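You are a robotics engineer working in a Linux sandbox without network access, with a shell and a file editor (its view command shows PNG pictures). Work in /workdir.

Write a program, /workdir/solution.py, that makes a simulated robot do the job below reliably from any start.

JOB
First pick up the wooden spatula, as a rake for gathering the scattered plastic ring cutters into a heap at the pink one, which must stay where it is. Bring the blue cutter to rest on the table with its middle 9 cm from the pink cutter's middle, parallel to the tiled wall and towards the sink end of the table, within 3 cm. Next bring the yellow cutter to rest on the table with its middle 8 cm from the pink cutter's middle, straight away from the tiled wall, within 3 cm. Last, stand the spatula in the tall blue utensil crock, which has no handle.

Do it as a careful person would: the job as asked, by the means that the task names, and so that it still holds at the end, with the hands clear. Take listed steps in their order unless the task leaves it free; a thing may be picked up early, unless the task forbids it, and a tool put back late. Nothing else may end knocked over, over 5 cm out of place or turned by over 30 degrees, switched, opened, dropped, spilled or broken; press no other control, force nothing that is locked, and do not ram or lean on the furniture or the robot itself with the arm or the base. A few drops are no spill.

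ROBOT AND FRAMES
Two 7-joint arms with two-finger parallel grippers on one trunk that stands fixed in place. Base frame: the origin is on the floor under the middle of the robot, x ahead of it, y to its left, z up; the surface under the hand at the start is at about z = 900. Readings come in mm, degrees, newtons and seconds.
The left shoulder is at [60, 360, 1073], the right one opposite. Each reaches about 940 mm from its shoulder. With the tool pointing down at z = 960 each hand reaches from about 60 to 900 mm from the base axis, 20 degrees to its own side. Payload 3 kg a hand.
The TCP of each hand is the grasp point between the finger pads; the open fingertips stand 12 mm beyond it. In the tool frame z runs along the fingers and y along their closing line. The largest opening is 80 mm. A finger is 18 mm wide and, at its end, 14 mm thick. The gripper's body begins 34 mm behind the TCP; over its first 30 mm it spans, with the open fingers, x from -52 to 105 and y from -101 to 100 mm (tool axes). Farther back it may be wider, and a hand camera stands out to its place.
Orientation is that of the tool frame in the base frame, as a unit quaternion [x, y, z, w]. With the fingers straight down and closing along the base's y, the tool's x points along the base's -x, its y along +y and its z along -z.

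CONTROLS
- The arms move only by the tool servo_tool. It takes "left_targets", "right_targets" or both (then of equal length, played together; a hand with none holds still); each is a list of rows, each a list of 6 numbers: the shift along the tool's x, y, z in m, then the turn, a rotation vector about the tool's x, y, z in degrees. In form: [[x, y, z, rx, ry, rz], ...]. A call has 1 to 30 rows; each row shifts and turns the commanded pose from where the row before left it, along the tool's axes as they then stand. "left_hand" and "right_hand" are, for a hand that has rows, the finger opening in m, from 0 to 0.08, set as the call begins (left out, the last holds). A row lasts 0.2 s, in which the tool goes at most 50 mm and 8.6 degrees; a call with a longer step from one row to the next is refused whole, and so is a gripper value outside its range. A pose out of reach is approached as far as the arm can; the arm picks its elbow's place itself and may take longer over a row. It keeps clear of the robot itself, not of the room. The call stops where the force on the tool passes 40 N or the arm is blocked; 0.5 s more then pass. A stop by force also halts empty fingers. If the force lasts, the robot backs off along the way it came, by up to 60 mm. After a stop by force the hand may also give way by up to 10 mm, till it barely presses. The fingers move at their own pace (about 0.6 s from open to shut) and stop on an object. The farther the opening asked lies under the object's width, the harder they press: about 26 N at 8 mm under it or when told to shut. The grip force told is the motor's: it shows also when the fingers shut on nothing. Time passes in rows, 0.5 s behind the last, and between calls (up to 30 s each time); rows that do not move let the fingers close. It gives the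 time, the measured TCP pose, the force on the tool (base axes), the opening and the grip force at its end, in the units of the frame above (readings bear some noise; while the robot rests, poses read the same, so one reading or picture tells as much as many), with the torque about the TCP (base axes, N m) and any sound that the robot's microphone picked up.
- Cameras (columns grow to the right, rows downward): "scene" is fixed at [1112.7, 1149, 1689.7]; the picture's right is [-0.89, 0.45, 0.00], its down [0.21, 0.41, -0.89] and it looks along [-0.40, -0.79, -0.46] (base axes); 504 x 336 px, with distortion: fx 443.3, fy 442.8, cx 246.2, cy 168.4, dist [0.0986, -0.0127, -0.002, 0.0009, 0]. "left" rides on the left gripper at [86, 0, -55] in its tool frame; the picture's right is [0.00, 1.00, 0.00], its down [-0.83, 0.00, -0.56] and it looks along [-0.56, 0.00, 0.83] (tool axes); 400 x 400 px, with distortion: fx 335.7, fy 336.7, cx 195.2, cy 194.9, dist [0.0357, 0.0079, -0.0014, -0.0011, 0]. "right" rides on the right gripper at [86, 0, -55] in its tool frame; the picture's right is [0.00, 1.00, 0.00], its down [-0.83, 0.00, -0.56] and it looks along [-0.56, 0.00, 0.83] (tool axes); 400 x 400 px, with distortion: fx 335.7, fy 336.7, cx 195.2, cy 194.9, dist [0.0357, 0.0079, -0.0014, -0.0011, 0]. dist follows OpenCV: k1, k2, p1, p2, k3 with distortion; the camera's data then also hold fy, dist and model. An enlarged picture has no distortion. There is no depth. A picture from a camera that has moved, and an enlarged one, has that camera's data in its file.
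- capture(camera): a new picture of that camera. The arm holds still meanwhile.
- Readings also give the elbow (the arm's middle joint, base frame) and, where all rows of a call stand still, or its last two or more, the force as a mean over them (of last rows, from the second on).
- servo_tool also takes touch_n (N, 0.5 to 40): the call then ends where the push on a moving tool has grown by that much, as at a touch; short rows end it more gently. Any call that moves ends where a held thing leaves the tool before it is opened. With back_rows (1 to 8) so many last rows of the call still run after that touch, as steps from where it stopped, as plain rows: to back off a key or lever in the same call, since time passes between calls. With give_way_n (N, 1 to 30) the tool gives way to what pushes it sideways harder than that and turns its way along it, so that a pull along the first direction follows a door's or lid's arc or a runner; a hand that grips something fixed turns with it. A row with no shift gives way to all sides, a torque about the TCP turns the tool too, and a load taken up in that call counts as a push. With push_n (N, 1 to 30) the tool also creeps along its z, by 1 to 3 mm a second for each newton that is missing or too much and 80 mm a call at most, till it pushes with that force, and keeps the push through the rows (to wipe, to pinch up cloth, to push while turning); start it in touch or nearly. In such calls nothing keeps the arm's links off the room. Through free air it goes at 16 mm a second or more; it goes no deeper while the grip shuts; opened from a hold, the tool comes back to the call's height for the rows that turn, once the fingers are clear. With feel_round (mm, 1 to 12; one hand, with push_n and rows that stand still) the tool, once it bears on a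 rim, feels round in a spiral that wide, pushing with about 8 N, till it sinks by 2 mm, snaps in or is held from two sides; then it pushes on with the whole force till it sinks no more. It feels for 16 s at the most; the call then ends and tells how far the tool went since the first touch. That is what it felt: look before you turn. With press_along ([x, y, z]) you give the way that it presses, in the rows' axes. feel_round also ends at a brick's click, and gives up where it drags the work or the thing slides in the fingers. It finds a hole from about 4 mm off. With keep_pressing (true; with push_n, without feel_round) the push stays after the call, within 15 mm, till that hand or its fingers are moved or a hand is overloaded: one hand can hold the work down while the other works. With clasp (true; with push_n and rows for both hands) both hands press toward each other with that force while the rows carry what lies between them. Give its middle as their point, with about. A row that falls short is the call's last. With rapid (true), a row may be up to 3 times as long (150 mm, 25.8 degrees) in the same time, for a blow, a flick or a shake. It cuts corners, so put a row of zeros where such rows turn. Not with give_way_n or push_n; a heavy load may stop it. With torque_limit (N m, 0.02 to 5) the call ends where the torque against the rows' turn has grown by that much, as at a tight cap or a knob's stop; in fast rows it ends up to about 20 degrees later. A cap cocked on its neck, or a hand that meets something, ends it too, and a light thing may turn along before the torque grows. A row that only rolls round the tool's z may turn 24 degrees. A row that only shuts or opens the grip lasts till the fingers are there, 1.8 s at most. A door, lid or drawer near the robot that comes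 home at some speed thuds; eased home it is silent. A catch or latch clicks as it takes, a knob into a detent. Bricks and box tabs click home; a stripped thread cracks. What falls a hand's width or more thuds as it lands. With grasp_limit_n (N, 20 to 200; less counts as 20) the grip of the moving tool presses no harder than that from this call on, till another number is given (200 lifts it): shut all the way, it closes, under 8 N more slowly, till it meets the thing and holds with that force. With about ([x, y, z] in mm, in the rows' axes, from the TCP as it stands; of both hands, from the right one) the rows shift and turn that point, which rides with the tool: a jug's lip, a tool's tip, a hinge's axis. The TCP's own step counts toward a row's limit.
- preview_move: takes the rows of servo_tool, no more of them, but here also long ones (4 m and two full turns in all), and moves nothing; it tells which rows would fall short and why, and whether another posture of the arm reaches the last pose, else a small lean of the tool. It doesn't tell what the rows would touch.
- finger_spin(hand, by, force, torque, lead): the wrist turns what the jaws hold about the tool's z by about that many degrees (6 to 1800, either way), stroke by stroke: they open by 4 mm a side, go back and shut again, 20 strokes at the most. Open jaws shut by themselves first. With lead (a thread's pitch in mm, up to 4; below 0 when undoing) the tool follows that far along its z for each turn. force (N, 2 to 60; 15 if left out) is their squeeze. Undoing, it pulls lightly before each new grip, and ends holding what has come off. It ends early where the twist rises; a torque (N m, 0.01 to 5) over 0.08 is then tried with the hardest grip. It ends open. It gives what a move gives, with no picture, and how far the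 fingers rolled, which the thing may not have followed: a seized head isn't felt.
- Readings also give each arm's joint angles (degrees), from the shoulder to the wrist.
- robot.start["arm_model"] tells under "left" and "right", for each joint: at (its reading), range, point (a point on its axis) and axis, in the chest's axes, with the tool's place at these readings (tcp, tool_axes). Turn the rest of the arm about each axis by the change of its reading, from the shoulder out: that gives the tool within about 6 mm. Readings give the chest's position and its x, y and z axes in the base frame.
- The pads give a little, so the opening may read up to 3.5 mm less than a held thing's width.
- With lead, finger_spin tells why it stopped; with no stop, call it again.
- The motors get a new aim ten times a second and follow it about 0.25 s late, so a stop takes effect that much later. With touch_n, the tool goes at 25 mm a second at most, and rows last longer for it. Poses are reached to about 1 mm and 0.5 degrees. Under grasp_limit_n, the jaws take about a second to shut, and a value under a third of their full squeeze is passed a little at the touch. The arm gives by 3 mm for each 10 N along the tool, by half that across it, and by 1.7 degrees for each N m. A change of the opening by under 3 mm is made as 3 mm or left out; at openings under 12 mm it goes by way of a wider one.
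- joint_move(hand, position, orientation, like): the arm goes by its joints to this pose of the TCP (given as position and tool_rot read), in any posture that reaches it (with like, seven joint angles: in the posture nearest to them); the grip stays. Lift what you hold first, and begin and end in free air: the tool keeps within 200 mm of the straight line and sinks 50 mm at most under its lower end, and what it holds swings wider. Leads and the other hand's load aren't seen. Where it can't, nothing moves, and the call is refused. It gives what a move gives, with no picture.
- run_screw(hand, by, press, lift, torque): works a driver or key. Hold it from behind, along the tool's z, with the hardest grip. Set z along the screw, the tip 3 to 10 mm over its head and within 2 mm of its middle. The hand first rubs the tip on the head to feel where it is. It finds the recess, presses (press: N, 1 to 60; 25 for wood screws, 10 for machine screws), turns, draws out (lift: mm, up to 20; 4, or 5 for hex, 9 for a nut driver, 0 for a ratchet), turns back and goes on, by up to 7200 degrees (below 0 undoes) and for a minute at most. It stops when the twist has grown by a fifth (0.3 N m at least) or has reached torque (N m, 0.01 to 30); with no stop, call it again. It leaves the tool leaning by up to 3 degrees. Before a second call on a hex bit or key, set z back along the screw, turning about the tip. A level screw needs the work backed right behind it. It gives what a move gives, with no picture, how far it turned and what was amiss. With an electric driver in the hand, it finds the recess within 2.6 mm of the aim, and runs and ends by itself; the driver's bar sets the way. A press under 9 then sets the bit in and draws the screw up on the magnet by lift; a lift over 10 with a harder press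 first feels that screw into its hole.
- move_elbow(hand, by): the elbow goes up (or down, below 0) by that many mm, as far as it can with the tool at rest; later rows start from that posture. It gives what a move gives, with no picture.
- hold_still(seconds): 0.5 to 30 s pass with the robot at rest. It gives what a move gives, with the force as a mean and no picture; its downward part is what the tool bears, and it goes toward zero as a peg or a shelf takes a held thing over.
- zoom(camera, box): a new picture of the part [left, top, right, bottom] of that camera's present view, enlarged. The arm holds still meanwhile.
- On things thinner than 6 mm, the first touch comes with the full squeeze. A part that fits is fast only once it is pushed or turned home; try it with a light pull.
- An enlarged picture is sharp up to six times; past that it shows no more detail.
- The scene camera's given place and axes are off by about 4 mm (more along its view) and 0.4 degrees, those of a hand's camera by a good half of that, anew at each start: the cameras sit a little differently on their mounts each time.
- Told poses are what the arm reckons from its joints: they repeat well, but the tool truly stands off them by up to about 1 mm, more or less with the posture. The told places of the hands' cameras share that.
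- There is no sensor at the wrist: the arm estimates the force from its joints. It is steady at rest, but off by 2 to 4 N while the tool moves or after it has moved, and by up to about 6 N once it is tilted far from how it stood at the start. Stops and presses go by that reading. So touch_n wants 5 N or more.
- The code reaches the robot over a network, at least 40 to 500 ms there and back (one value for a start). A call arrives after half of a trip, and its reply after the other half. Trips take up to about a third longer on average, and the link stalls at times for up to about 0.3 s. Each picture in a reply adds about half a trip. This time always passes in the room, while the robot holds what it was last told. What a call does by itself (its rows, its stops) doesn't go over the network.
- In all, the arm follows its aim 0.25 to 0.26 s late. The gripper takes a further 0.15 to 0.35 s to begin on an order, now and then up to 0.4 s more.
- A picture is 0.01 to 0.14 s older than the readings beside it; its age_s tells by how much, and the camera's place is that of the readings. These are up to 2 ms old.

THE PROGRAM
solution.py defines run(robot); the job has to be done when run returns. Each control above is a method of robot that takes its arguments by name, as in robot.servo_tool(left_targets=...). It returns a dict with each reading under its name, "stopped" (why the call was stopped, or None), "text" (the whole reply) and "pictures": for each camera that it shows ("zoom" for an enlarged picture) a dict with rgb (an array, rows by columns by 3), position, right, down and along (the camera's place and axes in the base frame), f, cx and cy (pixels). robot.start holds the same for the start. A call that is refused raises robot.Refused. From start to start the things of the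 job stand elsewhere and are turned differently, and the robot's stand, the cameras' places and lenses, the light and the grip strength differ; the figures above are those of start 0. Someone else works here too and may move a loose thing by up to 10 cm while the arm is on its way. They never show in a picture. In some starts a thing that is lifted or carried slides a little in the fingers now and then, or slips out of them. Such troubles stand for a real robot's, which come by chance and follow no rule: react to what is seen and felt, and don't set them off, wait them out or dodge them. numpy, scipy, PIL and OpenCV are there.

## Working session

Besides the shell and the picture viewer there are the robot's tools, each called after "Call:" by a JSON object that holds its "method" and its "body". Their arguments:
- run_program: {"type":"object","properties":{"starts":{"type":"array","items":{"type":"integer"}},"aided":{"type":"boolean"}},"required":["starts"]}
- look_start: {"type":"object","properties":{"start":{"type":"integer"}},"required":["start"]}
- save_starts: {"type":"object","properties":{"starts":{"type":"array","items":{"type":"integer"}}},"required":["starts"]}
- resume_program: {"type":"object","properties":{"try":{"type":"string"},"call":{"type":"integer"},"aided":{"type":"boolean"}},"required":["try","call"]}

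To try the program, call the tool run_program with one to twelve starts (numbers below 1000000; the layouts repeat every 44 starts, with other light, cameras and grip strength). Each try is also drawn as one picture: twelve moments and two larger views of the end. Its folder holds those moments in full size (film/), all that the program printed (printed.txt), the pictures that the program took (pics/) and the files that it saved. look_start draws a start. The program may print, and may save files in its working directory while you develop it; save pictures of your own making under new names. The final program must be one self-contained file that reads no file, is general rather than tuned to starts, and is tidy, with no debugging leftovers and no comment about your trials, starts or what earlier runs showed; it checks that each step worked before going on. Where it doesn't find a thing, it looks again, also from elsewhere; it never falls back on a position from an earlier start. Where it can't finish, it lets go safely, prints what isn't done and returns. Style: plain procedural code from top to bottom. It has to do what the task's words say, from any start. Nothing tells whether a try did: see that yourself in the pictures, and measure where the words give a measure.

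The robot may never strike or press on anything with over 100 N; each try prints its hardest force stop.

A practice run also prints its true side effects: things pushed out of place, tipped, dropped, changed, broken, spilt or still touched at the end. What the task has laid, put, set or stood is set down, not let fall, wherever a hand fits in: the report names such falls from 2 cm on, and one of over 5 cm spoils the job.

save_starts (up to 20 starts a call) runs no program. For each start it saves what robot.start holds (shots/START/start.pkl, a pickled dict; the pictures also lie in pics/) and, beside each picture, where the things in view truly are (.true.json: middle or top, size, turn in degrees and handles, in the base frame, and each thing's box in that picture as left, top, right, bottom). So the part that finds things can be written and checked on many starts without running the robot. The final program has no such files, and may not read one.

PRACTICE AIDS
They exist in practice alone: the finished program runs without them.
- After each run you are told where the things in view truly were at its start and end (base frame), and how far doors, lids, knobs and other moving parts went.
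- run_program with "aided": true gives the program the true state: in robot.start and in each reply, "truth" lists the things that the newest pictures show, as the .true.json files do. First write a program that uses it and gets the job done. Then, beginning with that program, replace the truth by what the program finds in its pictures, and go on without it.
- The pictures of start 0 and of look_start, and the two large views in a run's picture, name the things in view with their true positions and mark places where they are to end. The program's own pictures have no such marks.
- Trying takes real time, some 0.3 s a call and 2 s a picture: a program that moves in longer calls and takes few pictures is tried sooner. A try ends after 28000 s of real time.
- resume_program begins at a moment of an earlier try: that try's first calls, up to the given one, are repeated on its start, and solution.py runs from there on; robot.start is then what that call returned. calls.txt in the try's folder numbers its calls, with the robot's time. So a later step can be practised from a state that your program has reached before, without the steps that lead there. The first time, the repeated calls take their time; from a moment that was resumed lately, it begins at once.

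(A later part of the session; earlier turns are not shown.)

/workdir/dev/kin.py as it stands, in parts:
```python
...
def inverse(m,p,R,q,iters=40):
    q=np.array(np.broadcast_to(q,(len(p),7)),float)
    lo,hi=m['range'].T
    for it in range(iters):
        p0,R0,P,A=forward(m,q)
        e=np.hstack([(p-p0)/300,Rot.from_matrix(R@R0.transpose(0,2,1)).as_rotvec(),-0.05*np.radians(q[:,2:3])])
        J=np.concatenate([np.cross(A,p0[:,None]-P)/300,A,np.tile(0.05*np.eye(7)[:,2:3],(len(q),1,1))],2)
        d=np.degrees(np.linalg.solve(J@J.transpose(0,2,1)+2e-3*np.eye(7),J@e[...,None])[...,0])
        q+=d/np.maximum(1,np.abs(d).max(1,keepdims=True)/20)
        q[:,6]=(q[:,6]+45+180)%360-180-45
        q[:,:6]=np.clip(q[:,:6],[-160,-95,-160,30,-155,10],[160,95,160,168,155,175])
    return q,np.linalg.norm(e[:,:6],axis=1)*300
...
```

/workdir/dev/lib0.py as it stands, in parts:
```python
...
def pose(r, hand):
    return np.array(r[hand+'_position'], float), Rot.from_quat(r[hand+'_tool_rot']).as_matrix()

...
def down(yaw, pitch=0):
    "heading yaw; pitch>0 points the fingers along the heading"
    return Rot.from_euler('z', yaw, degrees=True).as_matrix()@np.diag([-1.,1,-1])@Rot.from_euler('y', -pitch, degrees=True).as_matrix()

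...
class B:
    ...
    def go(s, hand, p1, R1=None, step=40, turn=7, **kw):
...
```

```bash
cd /workdir; sed -i 's/\[-160,-95,-160,30,-155,10\],\[160,95,160,168,155,175\]/[-160,-95,-60,30,-155,-28],[160,95,60,168,155,175]/' dev/kin.py; python3 dev/kin.py
```

```text
[[ 558.  142.  915.]
 [ 651.  187. 1143.]] want 558.5 142.4 915.2; 651.6 187.5 1142.4
0 pick [17. 39.  0. 84. 25. 89. 34.] [0. 0.]
1 pick [ 32.  13.   0. 129. -58.  48. -54.] [0. 0.]
2 pick [-4. 52. -0. 63. 25. 97. 37.] [0. 0.]
3 pick [ 36.  34.   0.  94. -35.  77. -44.] [0. 0.]
4 pick [ 28.  25.   0. 115. 107.  -3.  76.] [0. 0.]
5 pick [ 63.  -8.   0. 157. -68.  42. -49.] [0. 0.]
6 pick [  19.   95.  -60.   64. -155.  175.  -65.] [951. 844.]
7 pick [ 62.  35.   0.  91. -24.  87. -31.] [0. 0.]
8 pick [ 12.  17.   0. 126.  81.  24.  69.] [0. 0.]
9 pick [ 22.  13.  -0. 131. -78.  29. -64.] [0. 0.]
10 pick [ 19.  16.  -0. 127. -71.  35. -64.] [0. 0.]
11 pick [ 32.  46.   0.  73. -32.  87. -45.] [0. 0.]
12 pick [ 42.  30.   0. 102. -43.  66. -52.] [0. 0.]
13 pick [14. 37.  0. 89. 35. 78. 46.] [0. 0.]
14 pick [  8.  49.   0.  67.  19. 100.  27.] [0. 0.]
15 pick [ 23.  87.  -5.  30. -15. 138. -31.] [306. 857.]
16 pick [-32.  95.  60. 121. 155. 141.  84.] [855. 779.]
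17 pick [ 64.   8.   0. 134. -34.  68. -33.] [0. 0.]
18 pick [ 6. 31.  0. 99. 30. 80. 37.] [0. 0.]
19 pick [ 19.  20.  -0. 121. -76.  26. -71.] [0. 0.]
 0  B #####....|.....#### Y1 .........|..####... Y2 .........|#########  crock ###. #### ###. #### ###. .... ....
 1  B #####....|......### Y1 .........|#####.... Y2 ###......|..#######  crock .### ..## ..## .... .... .... ....
 2  B #####....|.....#### Y1 .........|#####.... Y2 ###......|..#######  crock ###. #### ###. .### .##. .... ....
 3  B ####.....|......### Y1 .........|####..... Y2 ###......|....#####  crock ..## ..## ..## .... .... .... ....
 4  B ######...|......... Y1 .........|..##..... Y2 ##.......|#########  crock ..## ..## ..## .... .... .... ....
 5  B ##.......|..#####.. Y1 .........|..#...... Y2 .........|######...  crock .... #... #... #### ##.. #### ....
 6  B #####....|.....#### Y1 .........|..#...... Y2 .........|#########  crock .##. .### .##. ..## ..## .... ....
 7  B .####....|......### Y1 .........|.##...... Y2 .........|####.....  crock .... .... .... #### ##.. #### ....
 8  B #######..|......... Y1 .........|..#...... Y2 #........|#########  crock .##. .### .##. ..## ..## .... ....
 9  B #####....|......### Y1 .........|#####.... Y2 ####.....|.....####  crock ..## ..## ..## .... .... .... ....
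10  B #####....|.....#### Y1 .........|######... Y2 ####.....|....#####  crock .### .### .##. ..## ..## .... ....
11  B #####....|......### Y1 .........|####..... Y2 ####.....|.....####  crock .### .### .##. ..## ..## .... ....
12  B #####....|......### Y1 .........|#####.... Y2 ###......|...######  crock .### .### .##. ..## ..## .... ....
13  B #####....|......### Y1 .........|..##..... Y2 .........|#########  crock ###. #### ###. .### .##. .... ....
14  B ####.....|.....##.. Y1 .........|..####... Y2 #........|#########  crock .### .### .##. ..## ..## .... ....
15  B ####.....|......### Y1 .........|########. Y2 ####.....|....#####  crock .### ..## ..## .... .... .... ....
16  B #####....|......##. Y1 .........|#####.... Y2 ###......|...######  crock .### .### .##. ..## ..## .... ....
17  B #####....|......### Y1 .........|##....... Y2 .........|####.....  crock .... #... #... #### ##.. #### ....
18  B #########|......... Y1 .........|..#...... Y2 #........|#########  crock ###. #### ###. #### ###. .... ....
19  B #########|......... Y1 .........|.####.... Y2 ###......|...######  crock ..## ..## ..## .... .... .... ....
```

```bash
cd /workdir; cat dev/lib0.py > solution.py; cat >> solution.py <<'E'
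def turn(axis, deg):
    return Rot.from_rotvec(np.multiply.outer(np.radians(deg), axis)).as_matrix()
def attitude(heading, pitch=0, roll=0):
    return turn([0,0,1],heading)@turn([1,0,0],roll)@turn([0,1,0],180-pitch)
E=np.array([.766,0,.643]); G=np.array([-7,0,8.4])
def run(robot):
    b=B(robot)
    print([k for k in robot.start])
    b.r=robot.hold_still(seconds=0.5)
    b.go('right',[300,-600,1330])
    b.go('left',[558,142,1250])
    b.go('left',[558,142,1250],attitude(-90,0))
    b.go('left',[558,42,1250],attitude(-50,30))
    az=-53
    rad=np.array([np.cos(np.radians(az)),np.sin(np.radians(az)),0])
    for off,beta in ((0,62),(15,62),(5,72),(-30,72)):
        R=attitude(az+off,beta)
        print('off',off,'beta',beta)
        for d in (750,850,950,990,1020,950,850,750):
            tip=np.array([60,360,950])+rad*d
            t=b.r['clock']
            r=b.go('left',tip-R@(G+243*E),R,step=20)
            print('   d',d,'elbow',r['left_elbow'],round(r['clock']-t,1), r['text'].split('\n')[-1][:200] if 'chest' not in r['text'].split('\n')[-1] else '')
    print(robot.preview_move(left_targets=[[0,0,0.1,0,0,0],[0,0,0.3,0,0,0]]))
    print(robot.preview_move(left_targets=[[0,0,0.01,0,0,0]]))
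    z=robot.capture(camera='scene')
    print([t for t in z['truth'] if 'spat' in t['name']])
E
```

```text
(no output)
```

```bash
cd /workdir; tail -4 runs/004_start1/calls.txt
```

```text
19 20.5 s zoom
20 31.2 s hold_still
21 31.3 s zoom
22 31.4 s capture
```

Call:
{"method": "resume_program", "body": {"try": "004_start1", "call": 20, "aided": true}}

```text
start 1: the program ran to its end; ended at 88 s after 40 calls; force stops 0; side effects: none; picture: runs/005_start1/film.png
truly, at the start (base frame, mm): wooden spatula middle [621.0, 214.0, 906.0], turned 49.0 degrees; round dough cutter middle [404.0, -101.0, 917.0], turned -126.0 degrees; table right end top [834.0, -353.0, 900.0], turned -135.0 degrees; small dough cutter middle [492.0, -283.0, 917.0], turned -159.0 degrees; table front strip top [986.0, 428.0, 900.0], turned -135.0 degrees; utensil crock middle [910.0, 263.0, 980.0], turned 170.0 degrees
truly, at the end (base frame, mm): wooden spatula middle [620.0, -153.0, 906.0], turned 127.0 degrees; round dough cutter middle [404.0, -101.0, 917.0], turned -126.0 degrees; table right end top [834.0, -353.0, 900.0], turned -135.0 degrees; small dough cutter middle [492.0, -283.0, 917.0], turned -159.0 degrees; table front strip top [986.0, 428.0, 900.0], turned -135.0 degrees; utensil crock middle [910.0, 263.0, 980.0], turned 170.0 degrees; large dough cutter middle [674.0, -101.0, 917.0], turned -135.0 degrees
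truly, parts that move: pan cupboard door turns from 0 (shut) to 108 (open) degrees: 0 at the start, 0 to 0 on the way, 0 at the end; kettle switch turns from 0 (shut) to 14 (open) degrees: 0 at the start, 0 to 0 on the way, 0 at the end; kettle lid turns from 0 (shut) to 82 (open) degrees: -0 at the start, -0 to -0 on the way, -0 at the end
sture reaches the last pose from here)', 'left hand would fall short': 'row 2 (row 2: joint 5, 6, 7 at its end (1 is at the shoulder); short by 217.0 mm and 0.0 degrees; no clear posture reaches the last pose from here)', 'truth': [{'name': 'wooden spatula', 'centre': [620.0, -153.0, 906.0], 'size': [297.0, 57.0, 11.0], 'yaw': 127.0, 'tilt': 0, 'foot_top_z': [900.0, 911.0], 'handles': [[656.0, -202.0, 906.0]]}, {'name': 'round dough cutter', 'centre': [404.0, -101.0, 917.0], 'size': [61.0, 61.0, 34.0], 'yaw': -126.0, 'tilt': 0, 'foot_top_z': [900.0, 934.0]}, {'name': 'table right end', 'top': [834.0, -353.0, 900.0], 'size': [540.0, 640.0], 'yaw': -135.0}, {'name': 'small dough cutter', 'centre': [492.0, -283.0, 917.0], 'size': [47.0, 47.0, 34.0], 'yaw': -159.0, 'tilt': 0, 'foot_top_z': [900.0, 934.0]}, {'name': 'table front strip', 'top': [986.0, 428.0, 900.0], 'size': [1800.0, 240.0], 'yaw': -135.0}, {'name': 'utensil crock', 'centre': [910.0, 263.0, 980.0], 'size': [125.0, 122.0, 160.0], 'yaw': 170.0, 'tilt': 0, 'foot_top_z': [900.0, 1060.0]}, {'name': 'large dough cutter', 'centre': [674.0, -101.0, 917.0], 'size': [79.0, 79.0, 34.0], 'yaw': -135.0, 'tilt': 0, 'foot_top_z': [900.0, 934.0]}], 'pictures': {}}
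{'stopped': None, 'text': 'every row is in reach', 'every row is in reach': '', 'truth': [{'name': 'wooden spatula', 'centre': [620.0, -153.0, 906.0], 'size': [297.0, 57.0, 11.0], 'yaw': 127.0, 'tilt': 0, 'foot_top_z': [900.0, 911.0], 'handles': [[656.0, -202.0, 906.0]]}, {'name': 'round dough cutter', 'centre': [404.0, -101.0, 917.0], 'size': [61.0, 61.0, 34.0], 'yaw': -126.0, 'tilt': 0, 'foot_top_z': [900.0, 934.0]}, {'name': 'table right end', 'top': [834.0, -353.0, 900.0], 'size': [540.0, 640.0], 'yaw': -135.0}, {'name': 'small dough cutter', 'centre': [492.0, -283.0, 917.0], 'size': [47.0, 47.0, 34.0], 'yaw': -159.0, 'tilt': 0, 'foot_top_z': [900.0, 934.0]}, {'name': 'table front strip', 'top': [986.0, 428.0, 900.0], 'size': [1800.0, 240.0], 'yaw': -135.0}, {'name': 'utensil crock', 'centre': [910.0, 263.0, 980.0], 'size': [125.0, 122.0, 160.0], 'yaw': 170.0, 'tilt': 0, 'foot_top_z': [900.0, 1060.0]}, {'name': 'large dough cutter', 'centre': [674.0, -101.0, 917.0], 'size': [79.0, 79.0, 34.0], 'yaw': -135.0, 'tilt': 0, 'foot_top_z': [900.0, 934.0]}], 'pictures': {}}
[{'name': 'wooden spatula', 'centre': [620.0, -153.0, 906.0], 'size': [297.0, 57.0, 11.0], 'yaw': 127.0, 'tilt': 0, 'foot_top_z': [900.0, 911.0], 'handles': [[656.0, -202.0, 906.0]]}]
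```

```bash
cd /workdir; cat runs/005*/printed.txt | cut -c1-260
```

```text
['stopped', 'text', 'clock', 'left_position', 'left_tool_rot', 'left_contact_force', 'left_mean force', 'left_ft_torque', 'left_gripper_width', 'left_grip_force', 'left_joint angles', 'left_elbow', 'right_position', 'right_tool_rot', 'right_contact_force', 'ri
go right [ 300 -600 1330] err [ 0.   0.2 -0.3] 0.3 q [-4.7, -39.2, -23.5, 112.2, -14.8, 104.2, -27.1] F [1.6, 0.8, -0.1] w 79.9 0.1 None
go left [ 558  142 1250] err [ 0.9  0.1 -0.4] 0.1 q [27.9, -7.6, 8.1, 107.6, -39.7, 79.1, -87.3] F [0.0, -2.2, -2.8] w 11.0 35.9 None
go left [ 558  142 1250] err [0.4 0.4 0.9] 0.4 q [22.1, -2.5, 1.3, 95.0, 0.4, 87.5, -66.4] F [-0.6, -1.0, -1.9] w 11.0 36.0 None
go left [ 558   42 1250] err [-0.8  0.2  0. ] 0.2 q [23.5, -10.9, 6.5, 114.3, 14.6, 48.8, -27.0] F [-0.5, -0.4, -0.6] w 11.0 36.2 None
off 0 beta 62
go left [ 474. -190. 1185.] err [ 53.6 150.7  41.7] 20.8 q [27.9, -9.9, 11.6, 121.8, 19.5, 28.3, -24.9] F [0.2, -0.9, 0.3] w 0.0 27.8 stopped in row 5 (left hand): the held thing left the tool; the commanded pose is now the measured one
   d 750 elbow [74.9, 333.0, 1397.9] 1.6 stopped in row 5 (left hand): the held thing left the tool; the commanded pose is now the measured one
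go left [ 535. -270. 1185.] err [-0.1  0.2  0.1] 0.3 q [51.6, 21.9, 0.6, 99.6, -6.5, -3.5, 6.1] F [1.0, -0.2, 1.0] w 0.0 27.8 None
   d 850 elbow [179.9, 207.0, 1336.1] 3.0 
go left [ 595. -350. 1185.] err [-0.6  0.1 -0.1] 0.3 q [50.2, 42.6, 3.8, 66.3, -5.6, 9.2, 3.2] F [-0.8, -1.1, -0.1] w 0.0 28.1 None
   d 950 elbow [231.0, 146.0, 1250.0] 1.8 
go left [ 619. -382. 1185.] err [ 0.1 -1.  -0.5] 0.5 q [51.4, 60.6, 4.2, 34.5, -5.2, 23.2, 1.4] F [0.5, -0.3, 0.3] w 0.0 27.8 None
   d 990 elbow [252.1, 109.0, 1157.1] 1.3 
go left [ 637. -406. 1185.] err [-16.6  21.9  -0.1] 0.4 q [51.7, 64.0, 4.2, 28.2, -5.0, 25.9, 1.0] F [0.1, -0.2, 0.4] w 0.0 28.5 None
   d 1020 elbow [253.9, 105.3, 1137.1] 0.8 
go left [ 595. -350. 1185.] err [ 0.2  0.3 -0.4] 0.4 q [48.2, 42.8, 6.3, 65.7, -12.5, 10.0, 8.7] F [0.3, -1.2, 1.1] w 0.0 28.3 None
   d 950 elbow [237.0, 149.1, 1248.9] 1.4 
go left [ 535. -270. 1185.] err [-0.2 -0.7 -1.1] 0.3 q [47.9, 22.2, 3.9, 99.3, -14.0, -3.5, 12.0] F [1.8, -1.4, 0.3] w 0.0 28.2 None
   d 850 elbow [186.8, 211.1, 1334.9] 1.6 
go left [ 474. -190. 1185.] err [-0.1  0.6  0.6] 0.3 q [51.7, 5.5, -1.4, 122.6, -14.8, -10.5, 13.4] F [0.8, -1.6, 0.0] w 0.0 27.6 None
   d 750 elbow [131.0, 273.1, 1379.9] 1.8 
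off 15 beta 62
go left [ 463. -201. 1185.] err [-0.1  0.1 -0.5] 0.4 q [129.2, 23.3, -78.6, 121.1, 7.0, -4.8, 19.3] F [0.7, -1.5, 0.9] w 0.0 28.1 None
   d 750 elbow [34.0, 201.1, 1356.8] 2.5 
go left [ 523. -281. 1185.] err [-0.3  0.3  1.3] 0.3 q [98.2, 32.0, -51.5, 97.7, 8.5, 1.9, 19.3] F [0.7, -1.1, 0.7] w 0.0 28.5 None
   d 850 elbow [93.9, 142.1, 1314.0] 2.5 
go left [ 583. -361. 1185.] err [-0.3 -0.9  0.4] 0.2 q [77.9, 49.8, -38.6, 62.5, 11.9, 15.2, 19.3] F [0.1, 0.0, 0.0] w 0.0 28.1 None
   d 950 elbow [170.1, 94.1, 1228.0] 1.8 
go left [ 608. -393. 1185.] err [-2.3  3.  -0.3] 0.1 q [64.7, 66.7, -35.0, 26.9, 11.7, 30.8, 23.0] F [0.1, -1.8, 0.4] w 0.0 27.6 None
   d 990 elbow [237.7, 93.9, 1135.9] 1.1 
go left [ 626. -417. 1185.] err [-19.6  27.3  -1. ] 0.1 q [64.7, 66.7, -35.0, 27.0, 11.7, 30.6, 22.9] F [0.5, -1.1, 0.8] w 0.0 28.0 None
   d 1020 elbow [237.7, 93.9, 1135.9] 0.8 
go left [ 583. -361. 1185.] err [-0.3 -0.3  0.3] 0.2 q [78.3, 49.8, -39.1, 62.9, 13.3, 15.1, 18.2] F [0.6, -2.6, 0.5] w 0.0 28.3 None
   d 950 elbow [167.9, 93.8, 1228.0] 1.1 
go left [ 523. -281. 1185.] err [-0.1  0.   0.1] 0.2 q [97.4, 31.7, -50.5, 97.8, 8.7, 1.4, 18.5] F [-0.1, -2.9, -0.4] w 0.0 28.3 None
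   d 850 elbow [96.1, 143.1, 1314.0] 1.8 
go left [ 463. -201. 1185.] err [ 0.2  0.1 -0.4] 0.3 q [129.2, 23.3, -78.7, 121.2, 6.4, -4.9, 19.9] F [0.2, -1.9, -0.2] w 0.0 28.1 None
   d 750 elbow [34.0, 201.2, 1356.9] 1.6 
off 5 beta 72
go left [ 444. -164. 1171.] err [-0.9 -0.2  1.4] 0.1 q [125.7, 13.6, -74.8, 133.5, -1.6, -28.9, 14.9] F [0.5, -1.4, 0.8] w 0.0 27.3 None
   d 750 elbow [69.0, 236.0, 1375.0] 1.2 
go left [ 504. -244. 1171.] err [ 0.5  0.  -0.6] 0.4 q [92.4, 25.7, -47.6, 111.3, -14.9, -22.7, 31.6] F [0.1, -2.0, 0.7] w 0.0 27.6 None
   d 850 elbow [112.9, 170.1, 1334.0] 1.8 
go left [ 564. -323. 1171.] err [-1.   0.6  0.6] 0.3 q [69.3, 38.2, -25.9, 83.6, -21.5, -12.5, 36.1] F [0.0, -2.1, 0.2] w 0.0 27.7 None
   d 950 elbow [183.2, 136.1, 1275.9] 1.6 
go left [ 588. -355. 1171.] err [-0.5 -0.5  0.4] 0.1 q [61.0, 45.7, -16.0, 68.2, -21.8, -5.3, 33.1] F [-0.1, -1.1, 0.8] w 0.0 28.0 None
   d 990 elbow [216.0, 125.0, 1236.9] 1.2 
go left [ 606. -379. 1171.] err [ 0.5 -0.1 -0.4] 0.2 q [55.8, 54.4, -8.2, 52.3, -20.6, 2.1, 27.7] F [0.5, -1.5, 0.3] w 0.0 27.7 None
   d 1020 elbow [240.9, 114.9, 1191.1] 1.0 
go left [ 564. -323. 1171.] err [ 0.6 -0.3 -0.4] 0.3 q [68.8, 38.2, -25.3, 83.2, -22.0, -12.1, 36.2] F [0.5, -1.9, 1.4] w 0.0 28.1 None
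   d 950 elbow [185.0, 136.0, 1274.9] 1.4 
go left [ 504. -244. 1171.] err [-0.5 -0.2  0.1] 0.3 q [94.2, 26.5, -50.3, 111.2, -17.2, -23.2, 34.9] F [0.6, -1.8, 1.0] w 0.0 27.9 None
   d 850 elbow [110.1, 168.1, 1332.1] 1.8 
go left [ 444. -164. 1171.] err [-0.6  0.2 -0. ] 0.1 q [126.1, 14.5, -75.8, 133.6, -3.3, -29.2, 17.0] F [1.6, -2.0, 0.5] w 0.0 27.9 None
   d 750 elbow [67.0, 232.9, 1373.9] 1.6 
off -30 beta 72
go left [ 499. -138. 1171.] err [ 0.4 -0.4  1.5] 0.2 q [-10.5, 32.2, 51.1, 98.1, -109.0, -32.4, 68.1] F [-0.1, -1.8, 0.6] w 0.0 28.3 None
   d 750 elbow [280.0, 336.0, 1313.0] 2.6 
go left [ 559. -218. 1171.] err [-7.5  8.  -1.9] 0.3 q [6.1, 54.0, 59.4, 58.4, -164.2, -32.8, 114.7] F [0.0, -1.5, 0.0] w 0.0 27.7 None
   d 850 elbow [331.0, 259.9, 1225.0] 1.6 
go left [ 619. -298. 1171.] err [-64.8  81.9  -3.3] 0.8 q [7.5, 54.6, 58.5, 56.8, -164.0, -32.4, 114.6] F [0.1, -1.2, -0.1] w 0.0 27.9 None
   d 950 elbow [331.0, 253.2, 1221.0] 0.8 
go left [ 643. -330. 1171.] err [-86.5 110.4  -3.3] 0.9 q [9.1, 55.2, 57.4, 54.4, -164.1, -33.3, 115.0] F [0.3, -1.8, -0.1] w 0.0 27.5 None
   d 990 elbow [329.9, 245.8, 1217.1] 0.8 
go left [ 662. -354. 1171.] err [-103.2  131.6   -3.9] 1.4 q [9.9, 55.2, 56.7, 53.8, -164.1, -33.0, 115.5] F [-0.2, -1.2, 0.4] w 0.0 27.9 None
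   d 1020 elbow [329.0, 242.9, 1216.0] 0.8 
go left [ 619. -298. 1171.] err [-59.   73.3  -4.7] 1.7 q [10.3, 55.9, 56.8, 52.8, -164.0, -33.0, 114.8] F [-0.1, -1.2, 0.2] w 0.0 27.5 None
   d 950 elbow [329.9, 240.9, 1212.9] 0.8 
go left [ 559. -218. 1171.] err [-0.9 -4.2 -3.2] 1.7 q [9.2, 55.3, 57.4, 54.6, -163.7, -32.4, 114.5] F [0.2, -1.6, -0.2] w 0.0 28.0 None
   d 850 elbow [330.0, 246.0, 1216.0] 0.8 
go left [ 499. -138. 1171.] err [0.3 0.3 0.9] 0.5 q [-18.2, 41.4, 67.1, 93.4, -135.7, -25.2, 87.7] F [0.8, -1.5, 0.7] w 0.0 28.2 None
   d 750 elbow [305.0, 361.0, 1288.9] 1.8 
{'stopped': None, 'text': 'left hand would fall short: row 2 (row 2: joint 5, 6, 7 at its end (1 is at the shoulder); short by 217.0 mm and 0.0 degrees; no clear posture reaches the last pose from here)', 'left hand would fall short': 'row 2 (row 2: joint 5, 6
{'stopped': None, 'text': 'every row is in reach', 'every row is in reach': '', 'truth': [{'name': 'wooden spatula', 'centre': [620.0, -153.0, 906.0], 'size': [297.0, 57.0, 11.0], 'yaw': 127.0, 'tilt': 0, 'foot_top_z': [900.0, 911.0], 'handles': [[656.0, -202.
[{'name': 'wooden spatula', 'centre': [620.0, -153.0, 906.0], 'size': [297.0, 57.0, 11.0], 'yaw': 127.0, 'tilt': 0, 'foot_top_z': [900.0, 911.0], 'handles': [[656.0, -202.0, 906.0]]}]
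```

View /workdir/runs/005_start1/film.png

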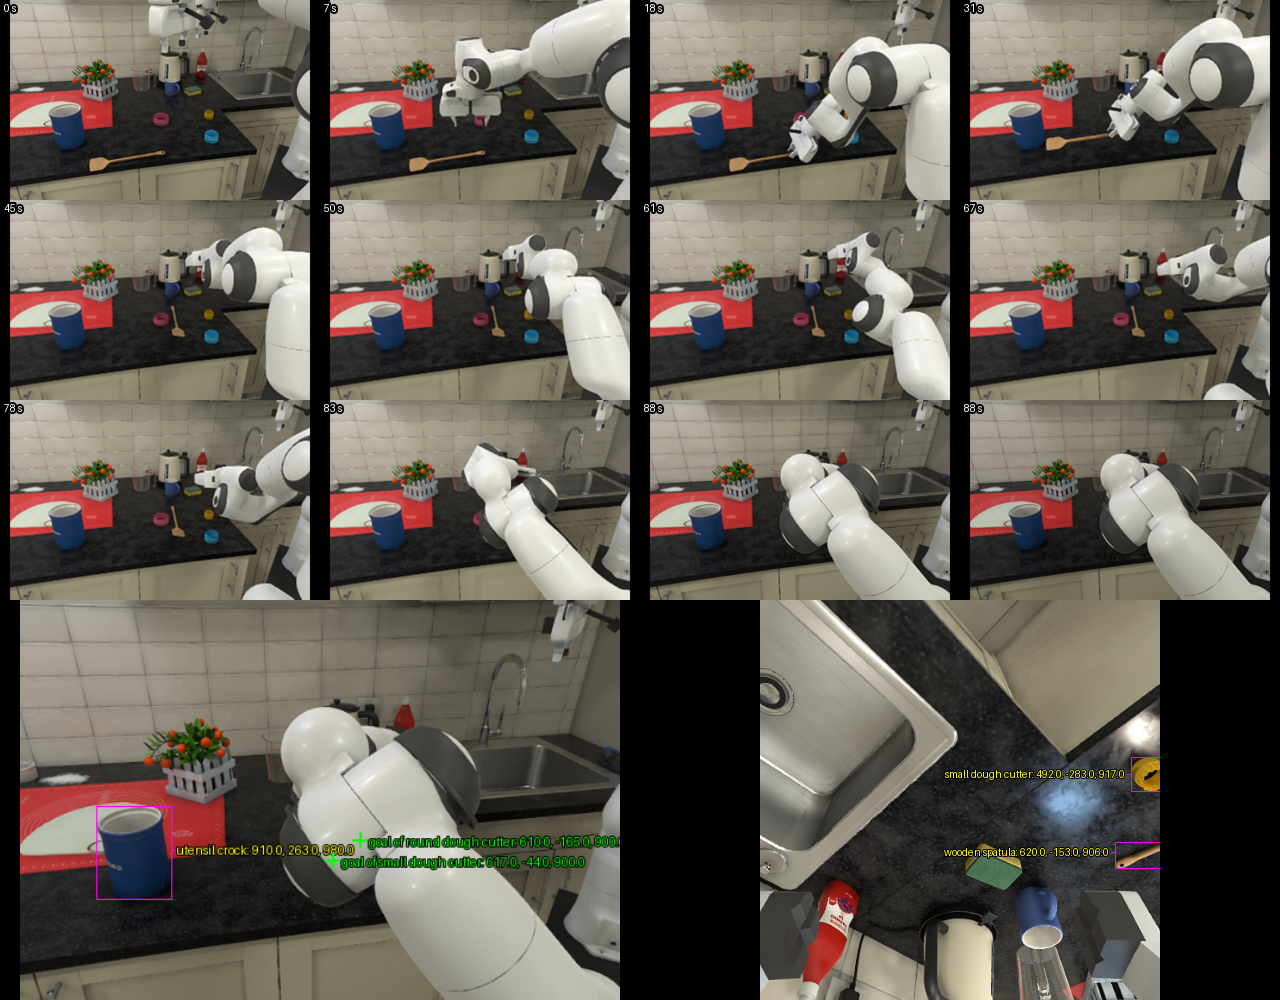

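```bash
cd /workdir; head -30 runs/005_start1/calls.txt; ls runs/005_start1/film
```

```text
1 2.0 s servo_tool
2 4.0 s servo_tool
3 4.1 s zoom
4 4.2 s zoom
5 7.5 s servo_tool
6 7.5 s zoom
7 7.7 s zoom
8 10.5 s servo_tool
9 12.4 s servo_tool
10 13.2 s servo_tool
11 13.3 s zoom
12 15.1 s servo_tool
13 15.1 s zoom
14 16.0 s servo_tool
15 18.2 s servo_tool
16 18.3 s zoom
17 18.4 s capture
18 20.5 s servo_tool
19 20.5 s zoom
20 31.2 s hold_still
21 32.2 s hold_still
22 33.6 s servo_tool
23 35.4 s servo_tool
24 37.8 s servo_tool
25 40.0 s servo_tool
26 41.6 s servo_tool
27 44.6 s servo_tool
28 46.4 s servo_tool
29 47.7 s servo_tool
30 48.5 s servo_tool
00_0s.png
01_7s.png
02_18s.png
03_31s.png
04_45s.png
05_50s.png
06_61s.png
07_67s.png
08_78s.png
09_83s.png
10_88s.png
11_88s.png
```

```bash
cd /workdir; cat dev/lib0.py > solution.py; cat >> solution.py <<'E'
def turn(axis, deg):
    return Rot.from_rotvec(np.multiply.outer(np.radians(deg), axis)).as_matrix()
def attitude(heading, pitch=0, roll=0):
    return turn([0,0,1],heading)@turn([1,0,0],roll)@turn([0,1,0],180-pitch)
E=np.array([.766,0,.643]); G=np.array([-7,0,8.4])
def run(robot):
    b=B(robot)
    T = {t['name']:t for t in robot.start['truth']}
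    s=np.array(T['wooden spatula']['centre']); yaw=T['wooden spatula']['yaw']
    b.go('right',[300,-600,1330])
    e=np.array([np.cos(np.radians(yaw)),np.sin(np.radians(yaw)),0])
    Gp=s-e*95; Gp[2]=900
    R=down(yaw-180,-40)
    b.go('left',Gp+[0,0,150],down(yaw-180,0), left_hand=0.04)
    r=b.go('left',Gp+[0,0,25],R)
    print([t for t in r['truth'] if 'spat' in t['name']], s)
    r=b.go('left',Gp+[0,0,5],R,step=3,touch_n=6)
    p,_=pose(r,'left')
    b.go('left',p+[0,0,1.5],R)
    r=b.r=robot.servo_tool(left_targets=[[0]*6]*5,left_hand=0.0)
    def show(r):
        t=[t for t in r['truth'] if 'spat' in t['name']][0]
        p,R=pose(r,'left')
        c=R.T@(t['centre']-p); h=R.T@(t['handles'][0]-p); ax=(c-G)/np.linalg.norm(c-G)
        print('   INHAND t',r['clock'],'c',np.round(c),'h',np.round(h),'gamma',round(np.degrees(np.arctan2(ax[0],ax[2]))),'w',r['left_gripper_width'],r['left_grip_force'],r['stopped'], [k for k in r if 'sound' in k or 'hear' in k])
        return r['left_gripper_width']>3
    show(r)
    show(b.go('left',p+[0,0,100],R,step=15))
    show(b.go('left',[558,142,1250]))
    show(b.go('left',[558,142,1250],attitude(-90,0)))
    for k in range(4):
        for P,R in (([558,42,1250],attitude(-50,30)),([530,-180,1200],attitude(-53,55)),([600,-100,1200],attitude(-135,50)),([558,42,1200],attitude(-50,0))):
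            if not show(b.go('left',P,R,step=20)): return
E
```

```text
(no output)
```

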